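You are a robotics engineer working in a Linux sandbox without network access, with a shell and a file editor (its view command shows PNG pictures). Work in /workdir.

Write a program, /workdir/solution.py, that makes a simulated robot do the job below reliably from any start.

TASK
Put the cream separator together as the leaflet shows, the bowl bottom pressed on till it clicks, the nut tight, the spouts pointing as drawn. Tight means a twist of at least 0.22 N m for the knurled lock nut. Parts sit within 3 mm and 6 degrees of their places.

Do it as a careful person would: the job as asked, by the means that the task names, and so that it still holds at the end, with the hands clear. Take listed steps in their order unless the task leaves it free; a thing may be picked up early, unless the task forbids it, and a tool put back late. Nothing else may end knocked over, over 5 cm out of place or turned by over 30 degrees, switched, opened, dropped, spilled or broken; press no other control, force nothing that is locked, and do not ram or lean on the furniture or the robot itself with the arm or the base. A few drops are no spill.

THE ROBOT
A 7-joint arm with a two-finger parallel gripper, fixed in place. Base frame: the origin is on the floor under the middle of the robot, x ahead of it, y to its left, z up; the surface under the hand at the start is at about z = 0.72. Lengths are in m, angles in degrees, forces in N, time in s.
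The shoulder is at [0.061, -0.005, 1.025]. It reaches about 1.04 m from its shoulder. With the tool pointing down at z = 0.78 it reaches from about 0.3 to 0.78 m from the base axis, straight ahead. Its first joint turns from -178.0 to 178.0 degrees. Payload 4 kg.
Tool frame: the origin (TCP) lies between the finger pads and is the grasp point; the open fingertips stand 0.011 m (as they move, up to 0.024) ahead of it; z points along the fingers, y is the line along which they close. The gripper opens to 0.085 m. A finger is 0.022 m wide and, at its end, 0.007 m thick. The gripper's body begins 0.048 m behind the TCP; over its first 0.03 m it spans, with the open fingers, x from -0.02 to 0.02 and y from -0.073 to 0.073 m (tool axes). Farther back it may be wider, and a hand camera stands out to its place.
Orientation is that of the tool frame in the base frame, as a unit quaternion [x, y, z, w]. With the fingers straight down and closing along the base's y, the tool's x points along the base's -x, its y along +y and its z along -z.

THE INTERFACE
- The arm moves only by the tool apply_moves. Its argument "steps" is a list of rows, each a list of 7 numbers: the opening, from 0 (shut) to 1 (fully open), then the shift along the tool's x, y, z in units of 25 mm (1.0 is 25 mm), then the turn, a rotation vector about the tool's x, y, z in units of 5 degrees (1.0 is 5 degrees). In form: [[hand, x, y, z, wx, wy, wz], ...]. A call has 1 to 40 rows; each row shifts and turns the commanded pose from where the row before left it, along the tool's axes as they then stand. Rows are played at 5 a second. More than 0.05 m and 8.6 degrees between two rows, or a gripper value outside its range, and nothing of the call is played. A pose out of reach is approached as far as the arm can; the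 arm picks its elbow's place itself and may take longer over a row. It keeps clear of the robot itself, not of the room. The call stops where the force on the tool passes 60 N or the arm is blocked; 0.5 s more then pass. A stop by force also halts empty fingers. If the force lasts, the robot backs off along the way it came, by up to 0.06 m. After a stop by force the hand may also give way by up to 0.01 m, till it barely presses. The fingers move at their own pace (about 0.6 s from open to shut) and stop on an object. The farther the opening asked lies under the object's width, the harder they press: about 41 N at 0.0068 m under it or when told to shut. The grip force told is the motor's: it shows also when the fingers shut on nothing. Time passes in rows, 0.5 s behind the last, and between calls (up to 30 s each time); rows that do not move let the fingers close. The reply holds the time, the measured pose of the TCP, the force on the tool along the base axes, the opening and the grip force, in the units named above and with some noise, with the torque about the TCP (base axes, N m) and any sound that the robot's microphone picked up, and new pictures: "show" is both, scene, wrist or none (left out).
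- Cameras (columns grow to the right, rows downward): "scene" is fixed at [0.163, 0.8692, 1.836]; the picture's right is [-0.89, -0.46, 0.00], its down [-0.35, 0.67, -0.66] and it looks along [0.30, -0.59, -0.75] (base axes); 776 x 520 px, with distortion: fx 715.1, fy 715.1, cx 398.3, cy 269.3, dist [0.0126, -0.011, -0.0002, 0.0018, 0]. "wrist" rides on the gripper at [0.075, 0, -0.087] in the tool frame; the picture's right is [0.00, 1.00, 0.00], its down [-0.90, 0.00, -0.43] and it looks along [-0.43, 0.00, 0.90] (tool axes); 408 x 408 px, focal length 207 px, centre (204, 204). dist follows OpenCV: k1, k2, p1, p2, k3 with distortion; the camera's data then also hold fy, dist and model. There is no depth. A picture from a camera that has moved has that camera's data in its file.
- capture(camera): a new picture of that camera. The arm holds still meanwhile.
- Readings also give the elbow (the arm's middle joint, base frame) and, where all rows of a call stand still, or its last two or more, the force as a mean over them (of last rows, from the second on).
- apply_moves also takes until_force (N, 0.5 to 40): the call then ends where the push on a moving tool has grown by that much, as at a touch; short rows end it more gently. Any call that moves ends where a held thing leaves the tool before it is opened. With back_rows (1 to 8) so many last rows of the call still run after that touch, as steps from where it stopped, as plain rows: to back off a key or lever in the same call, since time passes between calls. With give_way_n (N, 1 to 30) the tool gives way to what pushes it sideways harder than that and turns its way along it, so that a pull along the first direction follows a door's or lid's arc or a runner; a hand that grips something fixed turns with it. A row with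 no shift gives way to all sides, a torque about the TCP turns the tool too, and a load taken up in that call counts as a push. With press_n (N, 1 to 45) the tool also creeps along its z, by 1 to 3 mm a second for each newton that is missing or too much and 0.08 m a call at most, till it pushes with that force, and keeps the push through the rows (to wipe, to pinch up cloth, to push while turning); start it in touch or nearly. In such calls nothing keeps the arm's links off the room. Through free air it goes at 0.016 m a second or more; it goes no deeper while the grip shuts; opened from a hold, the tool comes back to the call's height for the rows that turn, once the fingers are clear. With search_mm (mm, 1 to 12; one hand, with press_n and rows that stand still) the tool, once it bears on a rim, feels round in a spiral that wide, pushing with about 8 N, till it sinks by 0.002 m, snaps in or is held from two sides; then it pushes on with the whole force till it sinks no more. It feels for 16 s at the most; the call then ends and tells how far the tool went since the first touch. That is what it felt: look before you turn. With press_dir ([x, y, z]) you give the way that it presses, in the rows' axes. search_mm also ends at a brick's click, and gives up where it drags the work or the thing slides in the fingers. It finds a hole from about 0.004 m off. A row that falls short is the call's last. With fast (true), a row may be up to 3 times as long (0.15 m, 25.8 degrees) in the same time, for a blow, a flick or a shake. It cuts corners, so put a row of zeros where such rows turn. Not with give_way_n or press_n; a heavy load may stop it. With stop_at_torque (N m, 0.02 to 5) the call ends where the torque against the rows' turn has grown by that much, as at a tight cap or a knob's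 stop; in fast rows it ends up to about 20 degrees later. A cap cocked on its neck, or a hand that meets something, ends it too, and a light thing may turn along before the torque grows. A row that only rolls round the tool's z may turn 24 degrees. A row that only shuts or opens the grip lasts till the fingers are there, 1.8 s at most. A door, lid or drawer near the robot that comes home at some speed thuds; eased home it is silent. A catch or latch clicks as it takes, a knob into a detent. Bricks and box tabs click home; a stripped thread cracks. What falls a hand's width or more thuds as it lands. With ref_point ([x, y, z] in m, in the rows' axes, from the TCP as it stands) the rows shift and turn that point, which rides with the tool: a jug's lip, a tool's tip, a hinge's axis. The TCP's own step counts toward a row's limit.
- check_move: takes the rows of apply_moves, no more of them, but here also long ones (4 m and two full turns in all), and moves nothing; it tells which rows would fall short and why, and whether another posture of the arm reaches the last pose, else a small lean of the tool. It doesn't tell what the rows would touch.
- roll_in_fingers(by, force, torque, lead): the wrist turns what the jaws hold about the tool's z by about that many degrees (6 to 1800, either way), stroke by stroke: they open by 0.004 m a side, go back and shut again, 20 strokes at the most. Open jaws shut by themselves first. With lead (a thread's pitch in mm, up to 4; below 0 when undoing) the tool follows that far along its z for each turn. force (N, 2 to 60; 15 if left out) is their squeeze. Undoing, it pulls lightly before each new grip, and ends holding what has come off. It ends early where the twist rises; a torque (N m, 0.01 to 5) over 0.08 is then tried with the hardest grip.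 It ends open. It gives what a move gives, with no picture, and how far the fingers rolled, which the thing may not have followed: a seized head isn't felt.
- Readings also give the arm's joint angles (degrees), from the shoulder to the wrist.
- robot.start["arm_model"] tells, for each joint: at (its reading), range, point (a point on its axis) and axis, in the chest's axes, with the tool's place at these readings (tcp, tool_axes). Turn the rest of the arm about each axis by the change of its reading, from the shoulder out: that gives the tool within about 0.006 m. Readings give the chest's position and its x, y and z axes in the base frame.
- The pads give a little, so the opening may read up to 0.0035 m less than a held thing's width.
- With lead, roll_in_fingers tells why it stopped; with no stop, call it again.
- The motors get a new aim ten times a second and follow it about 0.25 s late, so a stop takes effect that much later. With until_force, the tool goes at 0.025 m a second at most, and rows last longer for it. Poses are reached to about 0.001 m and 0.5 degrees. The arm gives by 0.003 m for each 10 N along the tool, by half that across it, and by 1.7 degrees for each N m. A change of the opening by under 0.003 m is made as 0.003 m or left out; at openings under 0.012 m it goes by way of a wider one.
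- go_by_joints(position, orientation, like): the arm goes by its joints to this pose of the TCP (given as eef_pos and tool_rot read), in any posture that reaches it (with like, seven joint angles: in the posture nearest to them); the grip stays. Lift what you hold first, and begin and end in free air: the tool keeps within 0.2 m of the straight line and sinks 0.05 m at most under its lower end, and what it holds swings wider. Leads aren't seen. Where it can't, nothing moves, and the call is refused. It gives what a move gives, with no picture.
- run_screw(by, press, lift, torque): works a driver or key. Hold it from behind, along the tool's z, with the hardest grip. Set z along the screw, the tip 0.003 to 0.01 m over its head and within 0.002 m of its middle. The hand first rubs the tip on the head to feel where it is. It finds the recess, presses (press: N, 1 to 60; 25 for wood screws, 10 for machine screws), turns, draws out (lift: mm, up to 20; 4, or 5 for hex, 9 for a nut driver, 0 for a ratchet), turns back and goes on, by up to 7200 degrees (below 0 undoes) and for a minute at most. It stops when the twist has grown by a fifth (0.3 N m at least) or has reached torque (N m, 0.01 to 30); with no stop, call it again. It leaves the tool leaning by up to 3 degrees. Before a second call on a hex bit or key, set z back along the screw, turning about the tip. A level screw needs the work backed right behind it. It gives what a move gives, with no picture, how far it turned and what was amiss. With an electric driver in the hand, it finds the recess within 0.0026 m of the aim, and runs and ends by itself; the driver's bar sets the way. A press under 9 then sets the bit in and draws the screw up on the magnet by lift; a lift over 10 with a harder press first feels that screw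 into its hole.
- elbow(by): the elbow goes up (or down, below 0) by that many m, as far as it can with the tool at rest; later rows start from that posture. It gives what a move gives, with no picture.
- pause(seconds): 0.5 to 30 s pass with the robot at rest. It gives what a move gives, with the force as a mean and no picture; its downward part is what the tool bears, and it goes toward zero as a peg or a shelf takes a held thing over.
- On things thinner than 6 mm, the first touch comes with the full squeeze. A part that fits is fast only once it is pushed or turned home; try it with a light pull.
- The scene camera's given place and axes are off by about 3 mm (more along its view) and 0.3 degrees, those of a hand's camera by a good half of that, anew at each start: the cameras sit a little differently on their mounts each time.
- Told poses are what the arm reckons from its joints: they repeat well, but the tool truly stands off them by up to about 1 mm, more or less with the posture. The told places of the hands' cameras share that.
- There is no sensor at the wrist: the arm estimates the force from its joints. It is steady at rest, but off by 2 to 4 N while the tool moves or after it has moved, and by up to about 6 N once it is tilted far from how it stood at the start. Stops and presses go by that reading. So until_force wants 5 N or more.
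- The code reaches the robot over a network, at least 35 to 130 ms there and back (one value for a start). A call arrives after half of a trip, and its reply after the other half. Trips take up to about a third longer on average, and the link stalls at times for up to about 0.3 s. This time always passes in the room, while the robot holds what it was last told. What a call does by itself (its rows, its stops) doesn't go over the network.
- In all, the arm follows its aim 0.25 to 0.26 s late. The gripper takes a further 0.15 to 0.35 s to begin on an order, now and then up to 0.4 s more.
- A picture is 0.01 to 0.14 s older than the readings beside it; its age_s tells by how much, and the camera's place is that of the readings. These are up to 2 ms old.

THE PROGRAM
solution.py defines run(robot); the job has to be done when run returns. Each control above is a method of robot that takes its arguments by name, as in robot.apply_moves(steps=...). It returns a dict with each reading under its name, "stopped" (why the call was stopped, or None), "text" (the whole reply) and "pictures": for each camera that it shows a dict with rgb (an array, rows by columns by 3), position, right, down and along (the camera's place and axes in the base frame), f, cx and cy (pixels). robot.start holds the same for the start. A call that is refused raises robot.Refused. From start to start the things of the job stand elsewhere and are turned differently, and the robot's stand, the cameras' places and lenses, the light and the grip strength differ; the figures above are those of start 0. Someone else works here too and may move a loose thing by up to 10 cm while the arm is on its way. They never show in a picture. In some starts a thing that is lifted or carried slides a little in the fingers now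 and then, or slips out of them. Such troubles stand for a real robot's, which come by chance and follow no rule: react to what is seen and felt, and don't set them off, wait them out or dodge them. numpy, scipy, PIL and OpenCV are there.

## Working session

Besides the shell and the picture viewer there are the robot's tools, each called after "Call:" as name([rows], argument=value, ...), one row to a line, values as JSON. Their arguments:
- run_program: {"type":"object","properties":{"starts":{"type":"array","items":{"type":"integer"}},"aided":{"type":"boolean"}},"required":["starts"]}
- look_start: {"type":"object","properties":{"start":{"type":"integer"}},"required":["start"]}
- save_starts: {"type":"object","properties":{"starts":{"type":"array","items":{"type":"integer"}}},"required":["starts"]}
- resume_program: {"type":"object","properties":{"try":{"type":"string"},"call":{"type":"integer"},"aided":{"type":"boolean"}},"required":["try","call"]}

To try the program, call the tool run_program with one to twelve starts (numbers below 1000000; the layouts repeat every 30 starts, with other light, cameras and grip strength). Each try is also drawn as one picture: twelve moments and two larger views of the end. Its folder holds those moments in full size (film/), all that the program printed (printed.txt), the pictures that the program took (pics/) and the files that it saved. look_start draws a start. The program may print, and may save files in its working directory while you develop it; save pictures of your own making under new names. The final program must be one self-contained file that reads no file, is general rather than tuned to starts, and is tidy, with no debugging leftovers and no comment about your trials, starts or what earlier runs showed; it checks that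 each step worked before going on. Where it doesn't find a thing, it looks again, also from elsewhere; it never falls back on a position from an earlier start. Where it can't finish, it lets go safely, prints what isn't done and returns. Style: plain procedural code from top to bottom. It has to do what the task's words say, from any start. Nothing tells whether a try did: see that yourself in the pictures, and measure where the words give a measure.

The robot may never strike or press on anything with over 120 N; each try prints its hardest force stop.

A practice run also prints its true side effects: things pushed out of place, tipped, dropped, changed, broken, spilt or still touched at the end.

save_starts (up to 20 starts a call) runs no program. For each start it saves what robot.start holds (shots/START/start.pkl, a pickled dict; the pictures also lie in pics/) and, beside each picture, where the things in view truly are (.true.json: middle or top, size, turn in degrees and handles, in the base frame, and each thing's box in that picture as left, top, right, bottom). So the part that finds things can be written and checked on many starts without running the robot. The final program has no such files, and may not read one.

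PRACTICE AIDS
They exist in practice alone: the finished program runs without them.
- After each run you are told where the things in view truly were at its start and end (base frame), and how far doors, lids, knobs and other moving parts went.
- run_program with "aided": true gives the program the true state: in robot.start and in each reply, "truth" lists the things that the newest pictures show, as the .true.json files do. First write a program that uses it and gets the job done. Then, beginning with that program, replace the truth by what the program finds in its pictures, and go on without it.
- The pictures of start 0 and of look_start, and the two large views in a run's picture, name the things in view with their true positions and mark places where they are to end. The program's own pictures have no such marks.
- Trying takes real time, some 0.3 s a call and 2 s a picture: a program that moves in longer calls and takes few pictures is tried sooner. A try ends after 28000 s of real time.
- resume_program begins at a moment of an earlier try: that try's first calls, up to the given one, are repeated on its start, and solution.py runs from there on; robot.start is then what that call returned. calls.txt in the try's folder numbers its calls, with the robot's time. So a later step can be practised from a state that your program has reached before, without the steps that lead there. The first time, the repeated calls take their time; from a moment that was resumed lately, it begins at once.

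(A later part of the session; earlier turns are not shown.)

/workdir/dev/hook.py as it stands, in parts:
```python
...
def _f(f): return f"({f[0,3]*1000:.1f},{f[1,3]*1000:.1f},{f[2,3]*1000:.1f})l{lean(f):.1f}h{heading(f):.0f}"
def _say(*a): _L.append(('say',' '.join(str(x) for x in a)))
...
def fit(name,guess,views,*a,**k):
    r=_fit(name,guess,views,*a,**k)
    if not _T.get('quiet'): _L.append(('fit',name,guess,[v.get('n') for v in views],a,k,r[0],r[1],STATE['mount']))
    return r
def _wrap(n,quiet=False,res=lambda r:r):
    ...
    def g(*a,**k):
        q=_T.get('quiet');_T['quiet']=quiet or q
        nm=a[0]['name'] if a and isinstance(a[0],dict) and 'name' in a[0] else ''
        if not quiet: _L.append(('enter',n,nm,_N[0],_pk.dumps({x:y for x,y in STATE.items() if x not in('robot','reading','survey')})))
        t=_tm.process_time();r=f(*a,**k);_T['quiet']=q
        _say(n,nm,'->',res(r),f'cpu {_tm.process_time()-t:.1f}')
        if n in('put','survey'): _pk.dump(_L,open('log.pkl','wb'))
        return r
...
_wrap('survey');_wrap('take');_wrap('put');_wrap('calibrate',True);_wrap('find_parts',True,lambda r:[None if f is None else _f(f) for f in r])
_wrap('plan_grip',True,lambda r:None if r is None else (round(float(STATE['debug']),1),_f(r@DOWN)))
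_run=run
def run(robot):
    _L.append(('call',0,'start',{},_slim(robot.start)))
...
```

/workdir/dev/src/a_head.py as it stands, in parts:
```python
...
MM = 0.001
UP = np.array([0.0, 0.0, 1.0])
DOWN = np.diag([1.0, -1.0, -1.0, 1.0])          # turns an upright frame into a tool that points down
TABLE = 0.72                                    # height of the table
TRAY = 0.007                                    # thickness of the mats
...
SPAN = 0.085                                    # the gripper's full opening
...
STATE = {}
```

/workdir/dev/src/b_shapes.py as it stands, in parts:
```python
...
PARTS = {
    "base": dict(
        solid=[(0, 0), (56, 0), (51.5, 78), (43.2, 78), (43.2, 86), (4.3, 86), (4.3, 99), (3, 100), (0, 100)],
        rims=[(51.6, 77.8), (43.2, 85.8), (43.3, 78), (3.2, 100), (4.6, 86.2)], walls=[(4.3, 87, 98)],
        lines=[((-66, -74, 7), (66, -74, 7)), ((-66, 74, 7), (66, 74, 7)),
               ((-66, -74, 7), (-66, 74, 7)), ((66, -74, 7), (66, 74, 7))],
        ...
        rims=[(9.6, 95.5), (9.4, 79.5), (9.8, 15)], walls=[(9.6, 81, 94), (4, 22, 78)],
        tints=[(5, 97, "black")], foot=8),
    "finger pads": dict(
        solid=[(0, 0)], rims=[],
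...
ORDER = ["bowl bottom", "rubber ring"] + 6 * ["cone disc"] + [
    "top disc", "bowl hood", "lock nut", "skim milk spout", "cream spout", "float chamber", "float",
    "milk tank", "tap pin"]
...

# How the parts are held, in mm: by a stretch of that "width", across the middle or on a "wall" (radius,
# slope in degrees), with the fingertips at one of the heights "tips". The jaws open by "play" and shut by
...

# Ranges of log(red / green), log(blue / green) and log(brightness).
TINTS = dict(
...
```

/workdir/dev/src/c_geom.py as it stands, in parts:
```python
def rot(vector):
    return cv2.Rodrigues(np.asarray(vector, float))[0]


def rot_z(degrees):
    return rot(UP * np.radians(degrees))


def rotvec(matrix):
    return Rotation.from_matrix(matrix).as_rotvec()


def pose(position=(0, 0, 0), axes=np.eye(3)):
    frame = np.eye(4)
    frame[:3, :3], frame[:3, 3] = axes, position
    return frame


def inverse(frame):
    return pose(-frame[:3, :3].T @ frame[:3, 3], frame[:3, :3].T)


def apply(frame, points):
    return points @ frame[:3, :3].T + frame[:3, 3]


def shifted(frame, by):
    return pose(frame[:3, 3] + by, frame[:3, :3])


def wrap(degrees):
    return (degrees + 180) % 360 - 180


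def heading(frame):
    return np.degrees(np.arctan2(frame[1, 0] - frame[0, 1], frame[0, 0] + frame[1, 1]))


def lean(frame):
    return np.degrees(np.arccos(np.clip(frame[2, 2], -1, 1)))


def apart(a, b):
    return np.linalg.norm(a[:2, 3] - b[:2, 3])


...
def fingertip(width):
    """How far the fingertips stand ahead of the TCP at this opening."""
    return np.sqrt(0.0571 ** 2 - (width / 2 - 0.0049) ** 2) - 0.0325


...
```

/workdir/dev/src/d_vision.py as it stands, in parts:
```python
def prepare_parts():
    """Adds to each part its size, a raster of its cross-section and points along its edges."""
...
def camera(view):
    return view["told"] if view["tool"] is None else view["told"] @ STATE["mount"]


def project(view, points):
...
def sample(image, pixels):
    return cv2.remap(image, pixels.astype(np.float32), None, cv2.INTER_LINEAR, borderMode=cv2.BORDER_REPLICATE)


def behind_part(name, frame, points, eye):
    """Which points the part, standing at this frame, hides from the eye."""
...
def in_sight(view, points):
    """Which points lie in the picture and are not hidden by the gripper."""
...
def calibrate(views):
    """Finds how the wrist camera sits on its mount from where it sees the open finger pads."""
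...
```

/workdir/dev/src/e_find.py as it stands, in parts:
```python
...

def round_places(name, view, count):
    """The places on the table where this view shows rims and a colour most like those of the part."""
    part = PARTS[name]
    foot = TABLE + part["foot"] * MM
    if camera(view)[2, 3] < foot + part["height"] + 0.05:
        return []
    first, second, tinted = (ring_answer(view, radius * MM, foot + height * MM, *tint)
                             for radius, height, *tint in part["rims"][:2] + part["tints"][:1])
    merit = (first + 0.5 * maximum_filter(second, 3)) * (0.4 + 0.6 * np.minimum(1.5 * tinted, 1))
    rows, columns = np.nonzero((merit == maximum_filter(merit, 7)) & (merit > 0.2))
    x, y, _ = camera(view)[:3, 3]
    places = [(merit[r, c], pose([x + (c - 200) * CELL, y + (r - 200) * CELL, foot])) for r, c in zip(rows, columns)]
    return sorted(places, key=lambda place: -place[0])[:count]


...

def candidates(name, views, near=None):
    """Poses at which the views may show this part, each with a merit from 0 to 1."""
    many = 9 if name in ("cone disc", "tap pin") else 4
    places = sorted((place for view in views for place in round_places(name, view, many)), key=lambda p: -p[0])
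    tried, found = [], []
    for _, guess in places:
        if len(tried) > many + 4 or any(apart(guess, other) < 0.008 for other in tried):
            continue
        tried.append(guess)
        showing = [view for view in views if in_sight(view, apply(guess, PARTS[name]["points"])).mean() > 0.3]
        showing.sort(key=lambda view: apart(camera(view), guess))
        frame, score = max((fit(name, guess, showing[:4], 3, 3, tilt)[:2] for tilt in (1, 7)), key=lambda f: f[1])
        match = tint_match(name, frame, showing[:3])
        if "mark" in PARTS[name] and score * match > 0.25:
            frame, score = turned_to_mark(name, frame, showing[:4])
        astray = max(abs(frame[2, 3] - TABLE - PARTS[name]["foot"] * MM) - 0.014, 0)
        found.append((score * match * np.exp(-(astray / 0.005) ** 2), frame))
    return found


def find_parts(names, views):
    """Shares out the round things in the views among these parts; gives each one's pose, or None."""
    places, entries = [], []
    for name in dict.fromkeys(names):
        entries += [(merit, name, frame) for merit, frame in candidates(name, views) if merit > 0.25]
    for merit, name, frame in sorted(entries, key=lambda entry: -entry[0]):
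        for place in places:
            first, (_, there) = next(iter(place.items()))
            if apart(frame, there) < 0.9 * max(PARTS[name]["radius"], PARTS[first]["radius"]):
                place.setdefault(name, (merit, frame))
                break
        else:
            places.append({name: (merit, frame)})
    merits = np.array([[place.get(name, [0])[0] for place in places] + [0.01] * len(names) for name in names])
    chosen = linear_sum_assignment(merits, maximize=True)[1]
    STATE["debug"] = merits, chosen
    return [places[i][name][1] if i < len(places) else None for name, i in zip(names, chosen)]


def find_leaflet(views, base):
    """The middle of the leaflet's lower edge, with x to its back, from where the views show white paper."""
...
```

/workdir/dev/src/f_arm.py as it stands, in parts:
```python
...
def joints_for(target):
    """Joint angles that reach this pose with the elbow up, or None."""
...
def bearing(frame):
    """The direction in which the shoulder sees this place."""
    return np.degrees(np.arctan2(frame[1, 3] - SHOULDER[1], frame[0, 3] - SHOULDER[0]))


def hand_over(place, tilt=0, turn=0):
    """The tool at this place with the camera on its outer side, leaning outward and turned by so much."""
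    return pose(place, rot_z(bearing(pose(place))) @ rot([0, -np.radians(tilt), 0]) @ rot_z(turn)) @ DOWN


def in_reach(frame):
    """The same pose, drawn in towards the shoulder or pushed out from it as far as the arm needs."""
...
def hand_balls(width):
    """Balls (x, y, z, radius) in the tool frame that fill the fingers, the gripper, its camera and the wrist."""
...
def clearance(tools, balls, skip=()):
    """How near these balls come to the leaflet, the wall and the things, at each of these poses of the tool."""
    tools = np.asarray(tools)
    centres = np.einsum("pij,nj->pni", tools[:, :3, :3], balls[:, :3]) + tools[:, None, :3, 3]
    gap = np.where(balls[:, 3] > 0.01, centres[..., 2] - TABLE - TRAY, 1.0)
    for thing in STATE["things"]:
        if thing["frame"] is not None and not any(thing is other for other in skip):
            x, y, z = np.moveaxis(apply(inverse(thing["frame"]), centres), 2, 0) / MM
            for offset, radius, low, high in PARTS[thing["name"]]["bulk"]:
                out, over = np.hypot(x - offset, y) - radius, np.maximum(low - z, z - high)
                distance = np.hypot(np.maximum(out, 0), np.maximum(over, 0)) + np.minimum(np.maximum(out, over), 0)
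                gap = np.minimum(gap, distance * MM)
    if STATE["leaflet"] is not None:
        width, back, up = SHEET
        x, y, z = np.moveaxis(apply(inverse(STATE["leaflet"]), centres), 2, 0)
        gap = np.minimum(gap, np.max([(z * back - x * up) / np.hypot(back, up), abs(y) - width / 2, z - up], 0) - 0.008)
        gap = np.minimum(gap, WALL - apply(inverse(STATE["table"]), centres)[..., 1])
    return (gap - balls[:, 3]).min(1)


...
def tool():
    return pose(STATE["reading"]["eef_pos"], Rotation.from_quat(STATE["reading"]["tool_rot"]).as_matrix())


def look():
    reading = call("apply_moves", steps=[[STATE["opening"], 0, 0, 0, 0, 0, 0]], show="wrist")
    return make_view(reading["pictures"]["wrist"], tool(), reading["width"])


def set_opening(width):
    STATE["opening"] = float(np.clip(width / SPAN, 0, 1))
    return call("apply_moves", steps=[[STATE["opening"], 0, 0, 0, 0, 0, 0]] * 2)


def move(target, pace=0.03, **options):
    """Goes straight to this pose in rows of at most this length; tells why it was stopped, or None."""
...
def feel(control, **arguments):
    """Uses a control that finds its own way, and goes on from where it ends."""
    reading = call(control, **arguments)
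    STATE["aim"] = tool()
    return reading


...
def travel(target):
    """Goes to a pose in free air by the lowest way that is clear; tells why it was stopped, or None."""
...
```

```bash
cd /workdir/dev
python3 - <<'P'
f='src/b_shapes.py';t=open(f).read()
a=t.index('# How the parts are held');b=t.index('# Ranges of log')
t=t[:a]+'''# How the parts are held, in mm: by a stretch of that "width", across the middle or on a "wall" of that
# radius, with the fingertips at one of the heights "tips". The jaws open by "play" and shut by "squeeze".
GRIPS = {
    "bowl bottom": dict(width=15.4, tips=(22,), play=14, squeeze=9),
    "rubber ring": dict(width=6, wall=28.4, tips=(-2.5, 0.8), play=7, squeeze=6),
    "cone disc": dict(width=50, tips=(-7, -3, 0.6), play=10, squeeze=9),
    "top disc": dict(width=22, tips=(12,), play=14, squeeze=9),
    "bowl hood": dict(width=60, tips=(8, 14), play=10, squeeze=9),
    "lock nut": dict(width=32, tips=(2.5, 6), play=10, squeeze=9),
    "skim milk spout": dict(width=4, wall=53, tips=(62,), play=10, squeeze=4),
    "cream spout": dict(width=4, wall=53, tips=(13,), play=10, squeeze=4),
    "float chamber": dict(width=4, wall=53, tips=(15,), play=12, squeeze=4),
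    "float": dict(width=56, tips=(3, 7.5), play=9, squeeze=9),
    "milk tank": dict(width=5, wall=78, tips=(58,), play=16, squeeze=5),
    "tap pin": dict(width=19, tips=(78,), play=14, squeeze=9),
}

# Where the parts go: the part that takes them, the height of their feet over the table in mm when they
# are seated and when they begin to fit closely, the "floor" that the fingertips have to stay over, and
# which way they point from the base's front.
SEATS = {
    "bowl bottom": dict(on="base", height=87.7, mouth=100, floor=0),
    "rubber ring": dict(on="bowl bottom", height=96.5, mouth=121, floor=119.5),
    "cone disc": dict(on="bowl bottom", height=100, mouth=152, floor=102),
    "top disc": dict(on="bowl bottom", height=120.6, mouth=152, floor=0),
    "bowl hood": dict(on="bowl bottom", height=100.3, mouth=123, floor=0),
    "lock nut": dict(on="bowl bottom", height=157, mouth=160, floor=0),
    "skim milk spout": dict(on="base", height=78, mouth=90, floor=0, points=-90),
    "cream spout": dict(on="skim milk spout", height=147.7, mouth=155, floor=0, points=0),
    "float chamber": dict(on="cream spout", height=170, mouth=177, floor=0),
    "float": dict(on="float chamber", height=179.8, mouth=186, floor=187),
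    "milk tank": dict(on="float chamber", height=199.5, mouth=205, floor=0),
    "tap pin": dict(on="milk tank", height=207, mouth=220, floor=0),
}
DISC_STEP = 3.45                                # by so many mm each cone disc sits over the one before
NUT_TRAVEL, NUT_PITCH = 11, 2                   # mm that the nut goes down its thread, in all and with each turn
NUT_TWIST = 0.35                                # N m

'''+t[b:]
t=t.replace('''    "finger pads": dict(''','''    "peg": dict(solid=[(0, 0), (12, 0), (12, 32), (0, 32)], rims=[(12, 32)]),
    "rails": dict(solid=[(0, 0), (38, 0), (38, 15), (0, 15)], rims=[(38, 15)]),
    "finger pads": dict(''')
t=t.replace('tints=[(5, 97, "black")], foot=8)','tints=[(5, 97, "black")], foot=8, rack=8)')
open(f,'w').write(t)

f='src/f_arm.py';t=open(f).read()
t=t.replace('''    for thing in STATE["things"]:
        if thing["frame"] is not None and not any''','''    for thing in STATE["things"] + STATE["racks"]:
        if thing["frame"] is not None and not any''')
open(f,'w').write(t)

f='src/e_find.py';t=open(f).read()
t=t.replace('def round_places(name, view, count):','def round_places(name, view, foot, count):').replace('''    part = PARTS[name]
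    foot = TABLE + part["foot"] * MM
''','''    part = PARTS[name]
''').replace('"""The places on the table where this view shows rims and a colour most like those of the part."""','"""The places where this view shows rims and a colour most like those of the part, with its foot so high."""')
t=t.replace('''def candidates(name, views, near=None):
    """Poses at which the views may show this part, each with a merit from 0 to 1."""
''','''def candidates(name, views, foot=None):
    """Poses at which the views may show this part, each with a merit from 0 to 1."""
    foot = foot or TABLE + PARTS[name]["foot"] * MM
''').replace('round_places(name, view, many)','round_places(name, view, foot, many)').replace('abs(frame[2, 3] - TABLE - PARTS[name]["foot"] * MM)','abs(frame[2, 3] - foot)').replace('''    STATE["debug"] = merits, chosen\n''','')
open(f,'w').write(t)
P
cat > src/g_plan.py <<'P'
def thing_named(name):
    return next(thing for thing in STATE["things"] if thing["name"] == name)


def tower():
    """The base and the parts that are on it."""
    return [thing for thing in STATE["things"] if thing["done"]]


def tower_top():
    return max(thing["frame"][2, 3] + PARTS[thing["name"]]["height"] for thing in tower())


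def seat_of(thing):
    """Where the part belongs, as the separator now stands."""
    seat = SEATS[thing["name"]]
    discs = sum(other["name"] == thing["name"] and other is not thing for other in tower())
    place = [*thing_named(seat["on"])["frame"][:2, 3], TABLE + (seat["height"] + discs * DISC_STEP) * MM]
    return pose(place, rot_z(heading(thing_named("base")["frame"]) + seat.get("points", 0)))


def hold(name, tips, tilt, side):
    """The tool's pose in the frame of a part that it holds."""
    grip = GRIPS[name]
    contact = np.array([-np.clip(tilt / 4, -5, 5) * MM, 0, fingertip(grip["width"] * MM)])
    place = np.array([0, side * grip.get("wall", 0), tips]) * MM
    return pose(place, rot([0, -np.radians(tilt), 0])) @ DOWN @ pose(-contact)


def crowding(gap):
    """The cost of passing things this closely."""
    return np.where(gap < 0.001, 30 - gap / MM, 6 * np.maximum(1 - gap / 0.02, 0) ** 2)


def plan_seating(thing, held):
    """How to turn the seat's frame for a part held in this way: the cost and the turn, or None."""
    seat = seat_of(thing)
    over = max(tower_top() - seat[2, 3], 0) + 0.035
    turns = [0] if "points" in SEATS[thing["name"]] else np.arange(0, 360, 15) + bearing(seat) - heading(seat)
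    tools = np.array([seat @ pose(axes=rot_z(turn)) @ held for turn in turns])
    costs = crowding(clearance(tools, hand_balls(GRIPS[thing["name"]]["width"] * MM), tower() + [thing]))
    costs = costs + [(wrap(heading(at @ DOWN) - bearing(at)) / 90) ** 2 for at in tools]
    for i in np.argsort(costs):
        if all(joints_for(shifted(tools[i], UP * rise)) is not None for rise in (0, over)):
            return costs[i], turns[i]
    return None


def ground_gap(thing, tools, width, views):
    """How far the fingertips stay over the table, or over a mat where the views show no wood."""
    corners = np.array([(x, side * (width / 2 + out), fingertip(GRIPS[thing["name"]]["width"] * MM))
                        for x in (-0.0115, 0.0115) for side in (-1, 1) for out in (-0.004, 0.009)])
    points = np.vstack([apply(at, corners) for at in tools])
    spots = np.c_[points[:, :2], np.full(len(points), TABLE + TRAY)]
    votes = np.zeros(len(points))
    for view in views if points[:, 2].min() < TABLE + TRAY + 0.003 else []:
        free = in_sight(view, spots) & ~behind_part(thing["name"], thing["frame"], spots, camera(view)[:3, 3])
        colours = sample(view["rgb"], project(view, spots)[None])[0] + 0.02
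        votes += free * np.sign(colours[:, 0] / colours[:, 1] - 1.04)
    return (points[:, 2] - TABLE - TRAY * (votes <= 0)).reshape(len(tools), -1).min(1)


def racks_under(thing):
    return [rack for rack in STATE["racks"] if apart(rack["frame"], thing["frame"]) < 0.007]


def plan_grip(thing, views):
    """The tool's pose, in the part's frame, that suits best both taking the part and seating it, or None."""
    name, frame = thing["name"], thing["frame"]
    grip = GRIPS[name]
    width = (grip["width"] + grip["play"]) * MM
    racks = racks_under(thing)
    least, best = 36, None
    for tilt in (0, 10, 20, 30, -15):
        for rank, tips in enumerate(grip["tips"]):
            for side in (1, -1) if "wall" in grip else (1,):
                if least < abs(tilt) / 5 + 2 * rank:
                    continue
                holds = np.array([pose(axes=rot_z(turn)) @ hold(name, tips, tilt, side) for turn in range(0, 360, 10)])
                tools = frame @ holds
                gap = np.min([clearance(frame @ pose(UP * rise) @ holds, hand_balls(width), [thing] + racks)
                              for rise in (0, 0.03, 0.06)], 0)
                costs = crowding(gap) + crowding(8 * ground_gap(thing, tools, width, views)) + abs(tilt) / 5 + 2 * rank
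                costs += [(wrap(heading(at @ DOWN) - bearing(at)) / 110) ** 2 for at in tools]
                if any(rack["name"] == "rails" for rack in racks):
                    costs += 60 * (tools[:, :3, 1] @ STATE["table"][:3, 1]) ** 2
                for failed in thing["failed"]:
                    costs += 4 * np.maximum(tools[:, :3, 0] @ failed[:3, 0], 0) ** 8
                for i in np.argsort(costs):
                    if costs[i] >= least:
                        break
                    if all(joints_for(shifted(tools[i], UP * rise)) is not None for rise in (0, 0.07)):
                        seating = plan_seating(thing, holds[i])
                        if seating and costs[i] + seating[0] < least:
                            least, best = costs[i] + seating[0], holds[i]
    return best
P
rm src/g_steps.py
cat > src/h_look.py <<'P'
def cover_for(thing):
    """The other things near this one, which may hide some of it."""
    return [(other["name"], other["frame"]) for other in STATE["things"]
            if other is not thing and other["frame"] is not None and apart(other["frame"], thing["frame"]) < 0.15]


def look_from(place, tilt=0):
    target = in_reach(hand_over(place, tilt))
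    return [look()] if target is not None and travel(target) is None else []


def sweep(shift=0.0):
    """Pictures of the whole table, in two rows from its right to its left."""
    views = []
    for front, right, tilt in ((0.15, -0.13, 0), (0.15, -0.38, 0), (-0.02, -0.36, 15), (-0.04, -0.1, 15),
                               (-0.04, 0.12, 15), (-0.02, 0.33, 15), (0.15, 0.35, 0), (0.15, 0.11, 0)):
        views += look_from(apply(STATE["table"], np.array([front + shift, right - shift, 0.27])), tilt)
    return views


def note_racks():
    """Notes the pegs and rails that the parts start on; the grid of pegs has a spare one in its far corner."""
    for thing in STATE["things"]:
        frame, rack = thing["frame"], PARTS[thing["name"]].get("rack")
        if rack and frame is not None and abs(frame[2, 3] - TABLE - rack * MM) < 0.006:
            name = "rails" if thing["name"] == "rubber ring" else "peg"
            STATE["racks"].append(dict(name=name, frame=pose([*frame[:2, 3], TABLE])))
    discs = [thing["frame"] for thing in STATE["things"] if thing["name"] == "cone disc" and thing["frame"] is not None]
    if discs:
        corner = np.min([(inverse(STATE["table"]) @ frame)[:2, 3] for frame in discs], 0)
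        STATE["racks"].append(dict(name="peg", frame=STATE["table"] @ pose([*corner, 0])))


def survey():
    """Finds the base, then looks over the table around it and finds the leaflet and the parts."""
    views, base = [], None
    for x, y in ((0.45, 0.1), (0.45, -0.15), (0.35, 0.35), (0.55, 0.0), (0.35, -0.3)):
        views += look_from([x, y, 1.03], 8)
        if views:
            calibrate(views)
            base, = find_parts(["base"], views)
        if base is not None:
            break
    else:
        return "the base was not found"
    STATE["table"] = pose([*base[:2, 3], TABLE], rot_z(heading(base)))
    for shift in (0, 0.06):
        views += sweep(shift)
        calibrate(views)
        frames = find_parts(["base"] + ORDER, views)
        STATE["leaflet"] = find_leaflet(views, STATE["table"])
        if all(frame is not None for frame in frames):
            break
    for thing, frame in zip(STATE["things"], frames):
        thing["frame"] = frame
    if frames[0] is None:
        thing_named("base")["frame"] = base
    STATE["survey"] = views
    note_racks()
    return None


def compare(name, guess, views, narrow, wide, cover=()):
    """Fits the part where it is expected and also freely: the better pose, its score, and whether it was expected."""
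    spin = 2 * ("mark" in PARTS[name])
    near, near_score, _ = fit(name, guess, views, *narrow, spin, cover)
    free, free_score, _ = max((fit(name, guess, views, *np.multiply(wide, scale), spin, cover) for scale in (0.4, 1)),
                              key=lambda result: result[1])
    return (near, near_score, True) if near_score > free_score - 0.07 else (free, free_score, False)


def refit_lying(thing, views, shift, tilt):
    """Fits a thing that lies about; takes it to lie level on the table, a mat or its rack if that fits as well."""
    name = thing["name"]
    frame, score, _ = fit(name, thing["frame"], views, shift, 2, tilt, 2 * ("mark" in PARTS[name]), cover_for(thing))
    level = min(TABLE + np.array([0, TRAY, PARTS[name].get("rack", 0) * MM]), key=lambda z: abs(z - frame[2, 3]))
    guess = pose([*frame[:2, 3], level], rot_z(heading(frame)))
    flat, flat_score, _ = fit(name, guess, views, 1.5, 0.2, 0.2, "mark" in PARTS[name], cover_for(thing))
    if max(score, flat_score) > SEEN:
        thing["frame"] = flat if flat_score > score - 0.04 else frame
    return max(score, flat_score) > SEEN


def refit_held(view):
    """Measures where the held part sits in the hand."""
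    thing = STATE["held"]
    frame, score, _ = compare(thing["name"], view["tool"] @ STATE["grip"], [view], (1, 0.8, 0.4), (3, 6, 8))
    if score > 0.3:
        thing["frame"], STATE["grip"] = frame, inverse(view["tool"]) @ frame
    return score > 0.3


def refit_support(support, view):
    """Measures the part of the separator that is to take the held one."""
    cover = [(STATE["held"]["name"], view["tool"] @ STATE["grip"])] + cover_for(support)
    level = pose(support["frame"][:3, 3], rot_z(heading(support["frame"])))
    frame, score, _ = fit(support["name"], level, [view], 2, 0.2, 0.1, 2 * ("mark" in PARTS[support["name"]]), cover)
    if score > SEEN:
        support["frame"] = frame
    return score > SEEN


def look_around(place, height):
    """Pictures of a place from three sides."""
    views = []
    for back, left in ((-0.05, 0), (0.02, -0.09), (0.02, 0.09)):
        views += look_from([*place[:2], height] + rot_z(bearing(pose(place))) @ [back, left, 0], 8)
    return views


def find_tower():
    """Looks for the separator after it has been moved, and moves all its parts along."""
    mark = [thing for thing in tower() if PARTS[thing["name"]]["radius"] > 0.05][-1]
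    old = mark["frame"]
    for look_again in (lambda: look_around(old[:3, 3], tower_top() + 0.16), sweep):
        merit, frame = max(candidates(mark["name"], look_again(), old[2, 3]), key=lambda c: c[0], default=(0, None))
        if merit > 0.25:
            turn = wrap(heading(frame) - heading(old)) * ("mark" in PARTS[mark["name"]])
            change = pose([*frame[:2, 3], 0], rot_z(turn)) @ pose([*-old[:2, 3], 0])
            for thing in tower():
                thing["frame"] = change @ thing["frame"]
            return True
    return False


def find_again(thing):
    """Looks for a part near where it was last, then all over the table."""
    name, last = thing["name"], thing["frame"]
    thing["frame"] = None
    others = [other for other in STATE["things"] if other["frame"] is not None]
    set_opening(SPAN)
    for shift in (None, 0.03, -0.03) if last is not None else (0.03, -0.03):
        views = look_around(last[:3, 3], 0.96) if shift is None else sweep(shift)
        found = [(merit, frame) for merit, frame in candidates(name, views) if merit > 0.25 and all(
            apart(frame, other["frame"]) > 0.8 * PARTS[other["name"]]["radius"] for other in others)]
        if found:
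            thing["frame"] = max(found, key=lambda c: c[0])[1]
            STATE["survey"] += views
            return True
    return False
P
cat > src/i_steps.py <<'P'
def rise(by, pace=0.03):
    return move(shifted(STATE["aim"], UP * by), pace)


def still(rows):
    return [[STATE["opening"], 0, 0, 0, 0, 0, 0]] * rows


def gripping():
    """Whether something keeps the jaws from shutting as far as they are told to."""
    return STATE["reading"]["width"] > STATE["opening"] * SPAN + 0.0018


def let_go():
    grip = GRIPS[STATE["held"]["name"]]
    set_opening((grip["width"] + grip["play"]) * MM)
    STATE["held"] = None


def hand_for(frame):
    return frame @ inverse(STATE["grip"])


def at_height(frame, height):
    return shifted(frame, UP * (height - frame[2, 3]))


def take(thing):
    """Looks closely at the part, grips it and lifts it; tells what went wrong, or None."""
    name = thing["name"]
    grip = GRIPS[name]
    set_opening((grip["width"] + grip["play"]) * MM)
    near = max(PARTS[name]["height"] - grip["tips"][0] * MM, 0) + 0.012
    views = []
    for height, shift, tilt in ((near + 0.06, 2.5, 5), (near, 1, 3)):
        held = plan_grip(thing, STATE["survey"] + views)
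        if held is None:
            return "there is no way to grip it"
        target = in_reach(thing["frame"] @ pose(UP * height) @ held)
        turn = np.degrees(np.linalg.norm(rotvec(tool()[:3, :3].T @ target[:3, :3])))
        trouble = move(target) if views and turn < 25 and apart(tool(), target) < 0.03 else travel(target)
        if trouble:
            return trouble
        views.append(look())
        if not refit_lying(thing, views[-1:], shift, tilt) or not refit_lying(thing, views, 1, 2):
            return "it is not where it was"
    target = thing["frame"] @ held
    thing["failed"].append(target)
    above = thing["frame"] @ pose(UP * (near - 0.007)) @ held
    move(above)
    if move(target, 0.005, until_force=7) and (tool() - target)[2, 3] > 0.0035:
        move(above)
        return "the fingers met something"
    set_opening((grip["width"] - grip["squeeze"]) * MM)
    STATE["held"], STATE["grip"] = thing, inverse(tool()) @ thing["frame"]
    if not gripping():
        let_go()
        move(above)
        return "the fingers missed it"
    trouble = move(thing["frame"] @ pose(UP * 0.03) @ inverse(STATE["grip"]), 0.008) or rise(0.04)
    return trouble or (None if gripping() and refit_held(look()) else "it is not in the hand")


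def carry_over_seat(thing):
    """Brings the held part beside its seat and measures both; tells what went wrong, or None."""
    name = thing["name"]
    for _ in range(3):
        seating = plan_seating(thing, inverse(STATE["grip"]))
        if seating is None:
            return "its seat is out of reach"
        STATE["turn"] = pose(axes=rot_z(seating[1]))
        seat = seat_of(thing) @ STATE["turn"]
        aside = (seat - hand_for(seat) @ STATE["eye"])[:3, 3] * [1, 1, 0]
        hover = shifted(at_height(seat, tower_top() + 0.035), aside / np.linalg.norm(aside) * PARTS[name]["radius"])
        trouble = travel(in_reach(hand_for(hover)))
        if trouble:
            return trouble
        view = look()
        if not gripping() or not refit_held(view):
            return "it is not in the hand"
        if refit_support(thing_named(SEATS[name]["on"]), view):
            return None
        if not find_tower():
            break
    return "the separator was not found"


def lower(thing):
    """Lowers the held part into its seat by feel; tells what went wrong, or None."""
    name = thing["name"]
    seat = seat_of(thing) @ STATE["turn"]
    mouth = TABLE + SEATS[name]["mouth"] * MM
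    corners = np.array([(x, 0, fingertip(GRIPS[name]["width"] * MM)) for x in (-0.011, 0.011)])
    trouble = move(hand_for(at_height(seat, tower_top() + 0.016)))
    if trouble or not gripping() or not refit_held(look()):
        return trouble or "it is not in the hand"
    lowest = TABLE + SEATS[name]["floor"] * MM - apply(inverse(STATE["grip"]), corners)[:, 2].min()
    end = max(lowest, seat[2, 3] - 0.006)
    stages = [(height, 0.005) for height in (tower_top() + 0.008, mouth + 0.003) if height > end] + [(end, 0.002)]
    for height, pace in stages:
        if move(hand_for(at_height(seat, height)), pace, until_force=7):
            break
    for _ in range(2):
        if not gripping():
            return "it is not in the hand"
        if (tool() @ STATE["grip"])[2, 3] < max(lowest, seat[2, 3]) + 0.003:
            return None
        feel("apply_moves", steps=still(10), press_n=10, search_mm=3, press_dir=list(tool()[:3, :3].T @ -UP))
        move(at_height(STATE["aim"], hand_for(at_height(seat, end))[2, 3]), 0.002, until_force=7)
    return "it did not go into its seat"


def press_home():
    """Presses the held bowl bottom on till it clicks."""
    for _ in range(3):
        reading = feel("apply_moves", steps=still(12), press_n=45, press_dir=list(tool()[:3, :3].T @ -UP))
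        if reading.get("heard"):
            return None
    return "it did not click"


def tighten(nut):
    """Screws down the nut that sits on its thread; tells what went wrong, or None."""
    grip = GRIPS[nut["name"]]
    place = seat_of(nut)[:3, 3] + UP * (0.004 + fingertip(grip["width"] * MM))
    move(hand_over(place, turn=heading(tool() @ DOWN) - bearing(pose(place))), 0.005, until_force=7)
    for _ in range(6):
        reading = feel("roll_in_fingers", by=1800, force=15, torque=NUT_TWIST, lead=NUT_PITCH)
        if reading["stopped"] and "torque" in reading["stopped"]:
            return None
        height = max(tool()[2, 3], place[2] - (NUT_TRAVEL + 2) * MM)
        move(pose([*place[:2], height], rot_z(heading(tool() @ DOWN))) @ DOWN, 0.005)
    return "it did not get tight"


def put(thing):
    """Seats the held part, lets go and checks how it sits; tells what went wrong, or None."""
    name = thing["name"]
    trouble = carry_over_seat(thing) or lower(thing) or (press_home() if name == "bowl bottom" else None)
    if trouble:
        return trouble
    let_go()
    seat = seat_of(thing) @ STATE["turn"]
    if name == "lock nut":
        trouble = tighten(thing)
        seat = shifted(seat, -UP * NUT_TRAVEL * MM)
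    top = max(tower_top(), seat[2, 3] + PARTS[name]["height"])
    rise(0.03, 0.01)
    rise(max(top + 0.04 - tool()[2, 3], 0.005))
    thing["frame"] = seat
    frame, score, seated = compare(name, seat, [look()], (1, 1, 0.5), (3, 5, 6), cover_for(thing))
    thing["frame"] = frame
    seated = seated or (lean(frame) < 2.5 and np.linalg.norm((frame - seat)[:3, 3] * [1, 1, 0.6]) < 0.0025)
    thing["done"] = not trouble and score > SEEN and seated
    if thing["done"]:
        thing["frame"] = pose([*frame[:2, 3], seat[2, 3]], rot_z(heading(frame)))
    return None if thing["done"] else trouble or "it does not sit right"


def mount(thing):
    """Takes the part and seats it, starting over after a mishap; tells why it could not, or None."""
    trouble = None if thing["frame"] is not None else "it was not found"
    for _ in range(6):
        if trouble and STATE["held"] is None and not find_again(thing):
            return "it was not found"
        trouble = (take(thing) if STATE["held"] is None else None) or put(thing)
        if trouble is None:
            return None
        print(f"{thing['name']}: {trouble}")
        if STATE["held"] and not (gripping() and refit_held(look())):
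            thing["frame"] = tool() @ STATE["grip"]
            let_go()
        rise(0.03, 0.01)
    return trouble


def run(robot):
    prepare_parts()
    STATE.update(robot=robot, reading=robot.start, mount=np.eye(4), leaflet=None, held=None, opening=1.0, racks=[],
                 things=[dict(name=name, frame=None, done=name == "base", failed=[]) for name in ["base"] + ORDER])
    STATE["aim"] = tool()
    trouble = survey()
    for thing in STATE["things"][1:]:
        trouble = trouble or mount(thing)
    if trouble:
        print("Not done:", trouble, [thing["name"] for thing in STATE["things"] if not thing["done"]])
    else:
        travel(in_reach(shifted(tool(), rot_z(bearing(tool())) @ [-0.15, 0, 0.04])))
P
sed -i 's/^FAINT = .*/&\nSEEN = 0.35                                     # share of its edges that a picture has to show of a part/' src/a_head.py
python3 - <<'P'
t=open('hook.py').read()
t=t.replace("(round(float(STATE['debug']),1),_f(r@DOWN))","_f(r@DOWN)")
t=t.replace("_run=run\n","_wrap('find_again');_wrap('find_tower');_wrap('candidates',True,lambda r:[(round(float(m),2),_f(f)) for m,f in sorted(r,key=lambda c:-c[0])[:3]]);_wrap('mount')\n_run=run\n")
t=t.replace("        _say(n,nm,'->'","        if not q: _say(n,nm,'->'")
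open('hook.py','w').write(t)
P
./build.sh hook.py; python3 -c "import vis"
```

```text
(no output)
```

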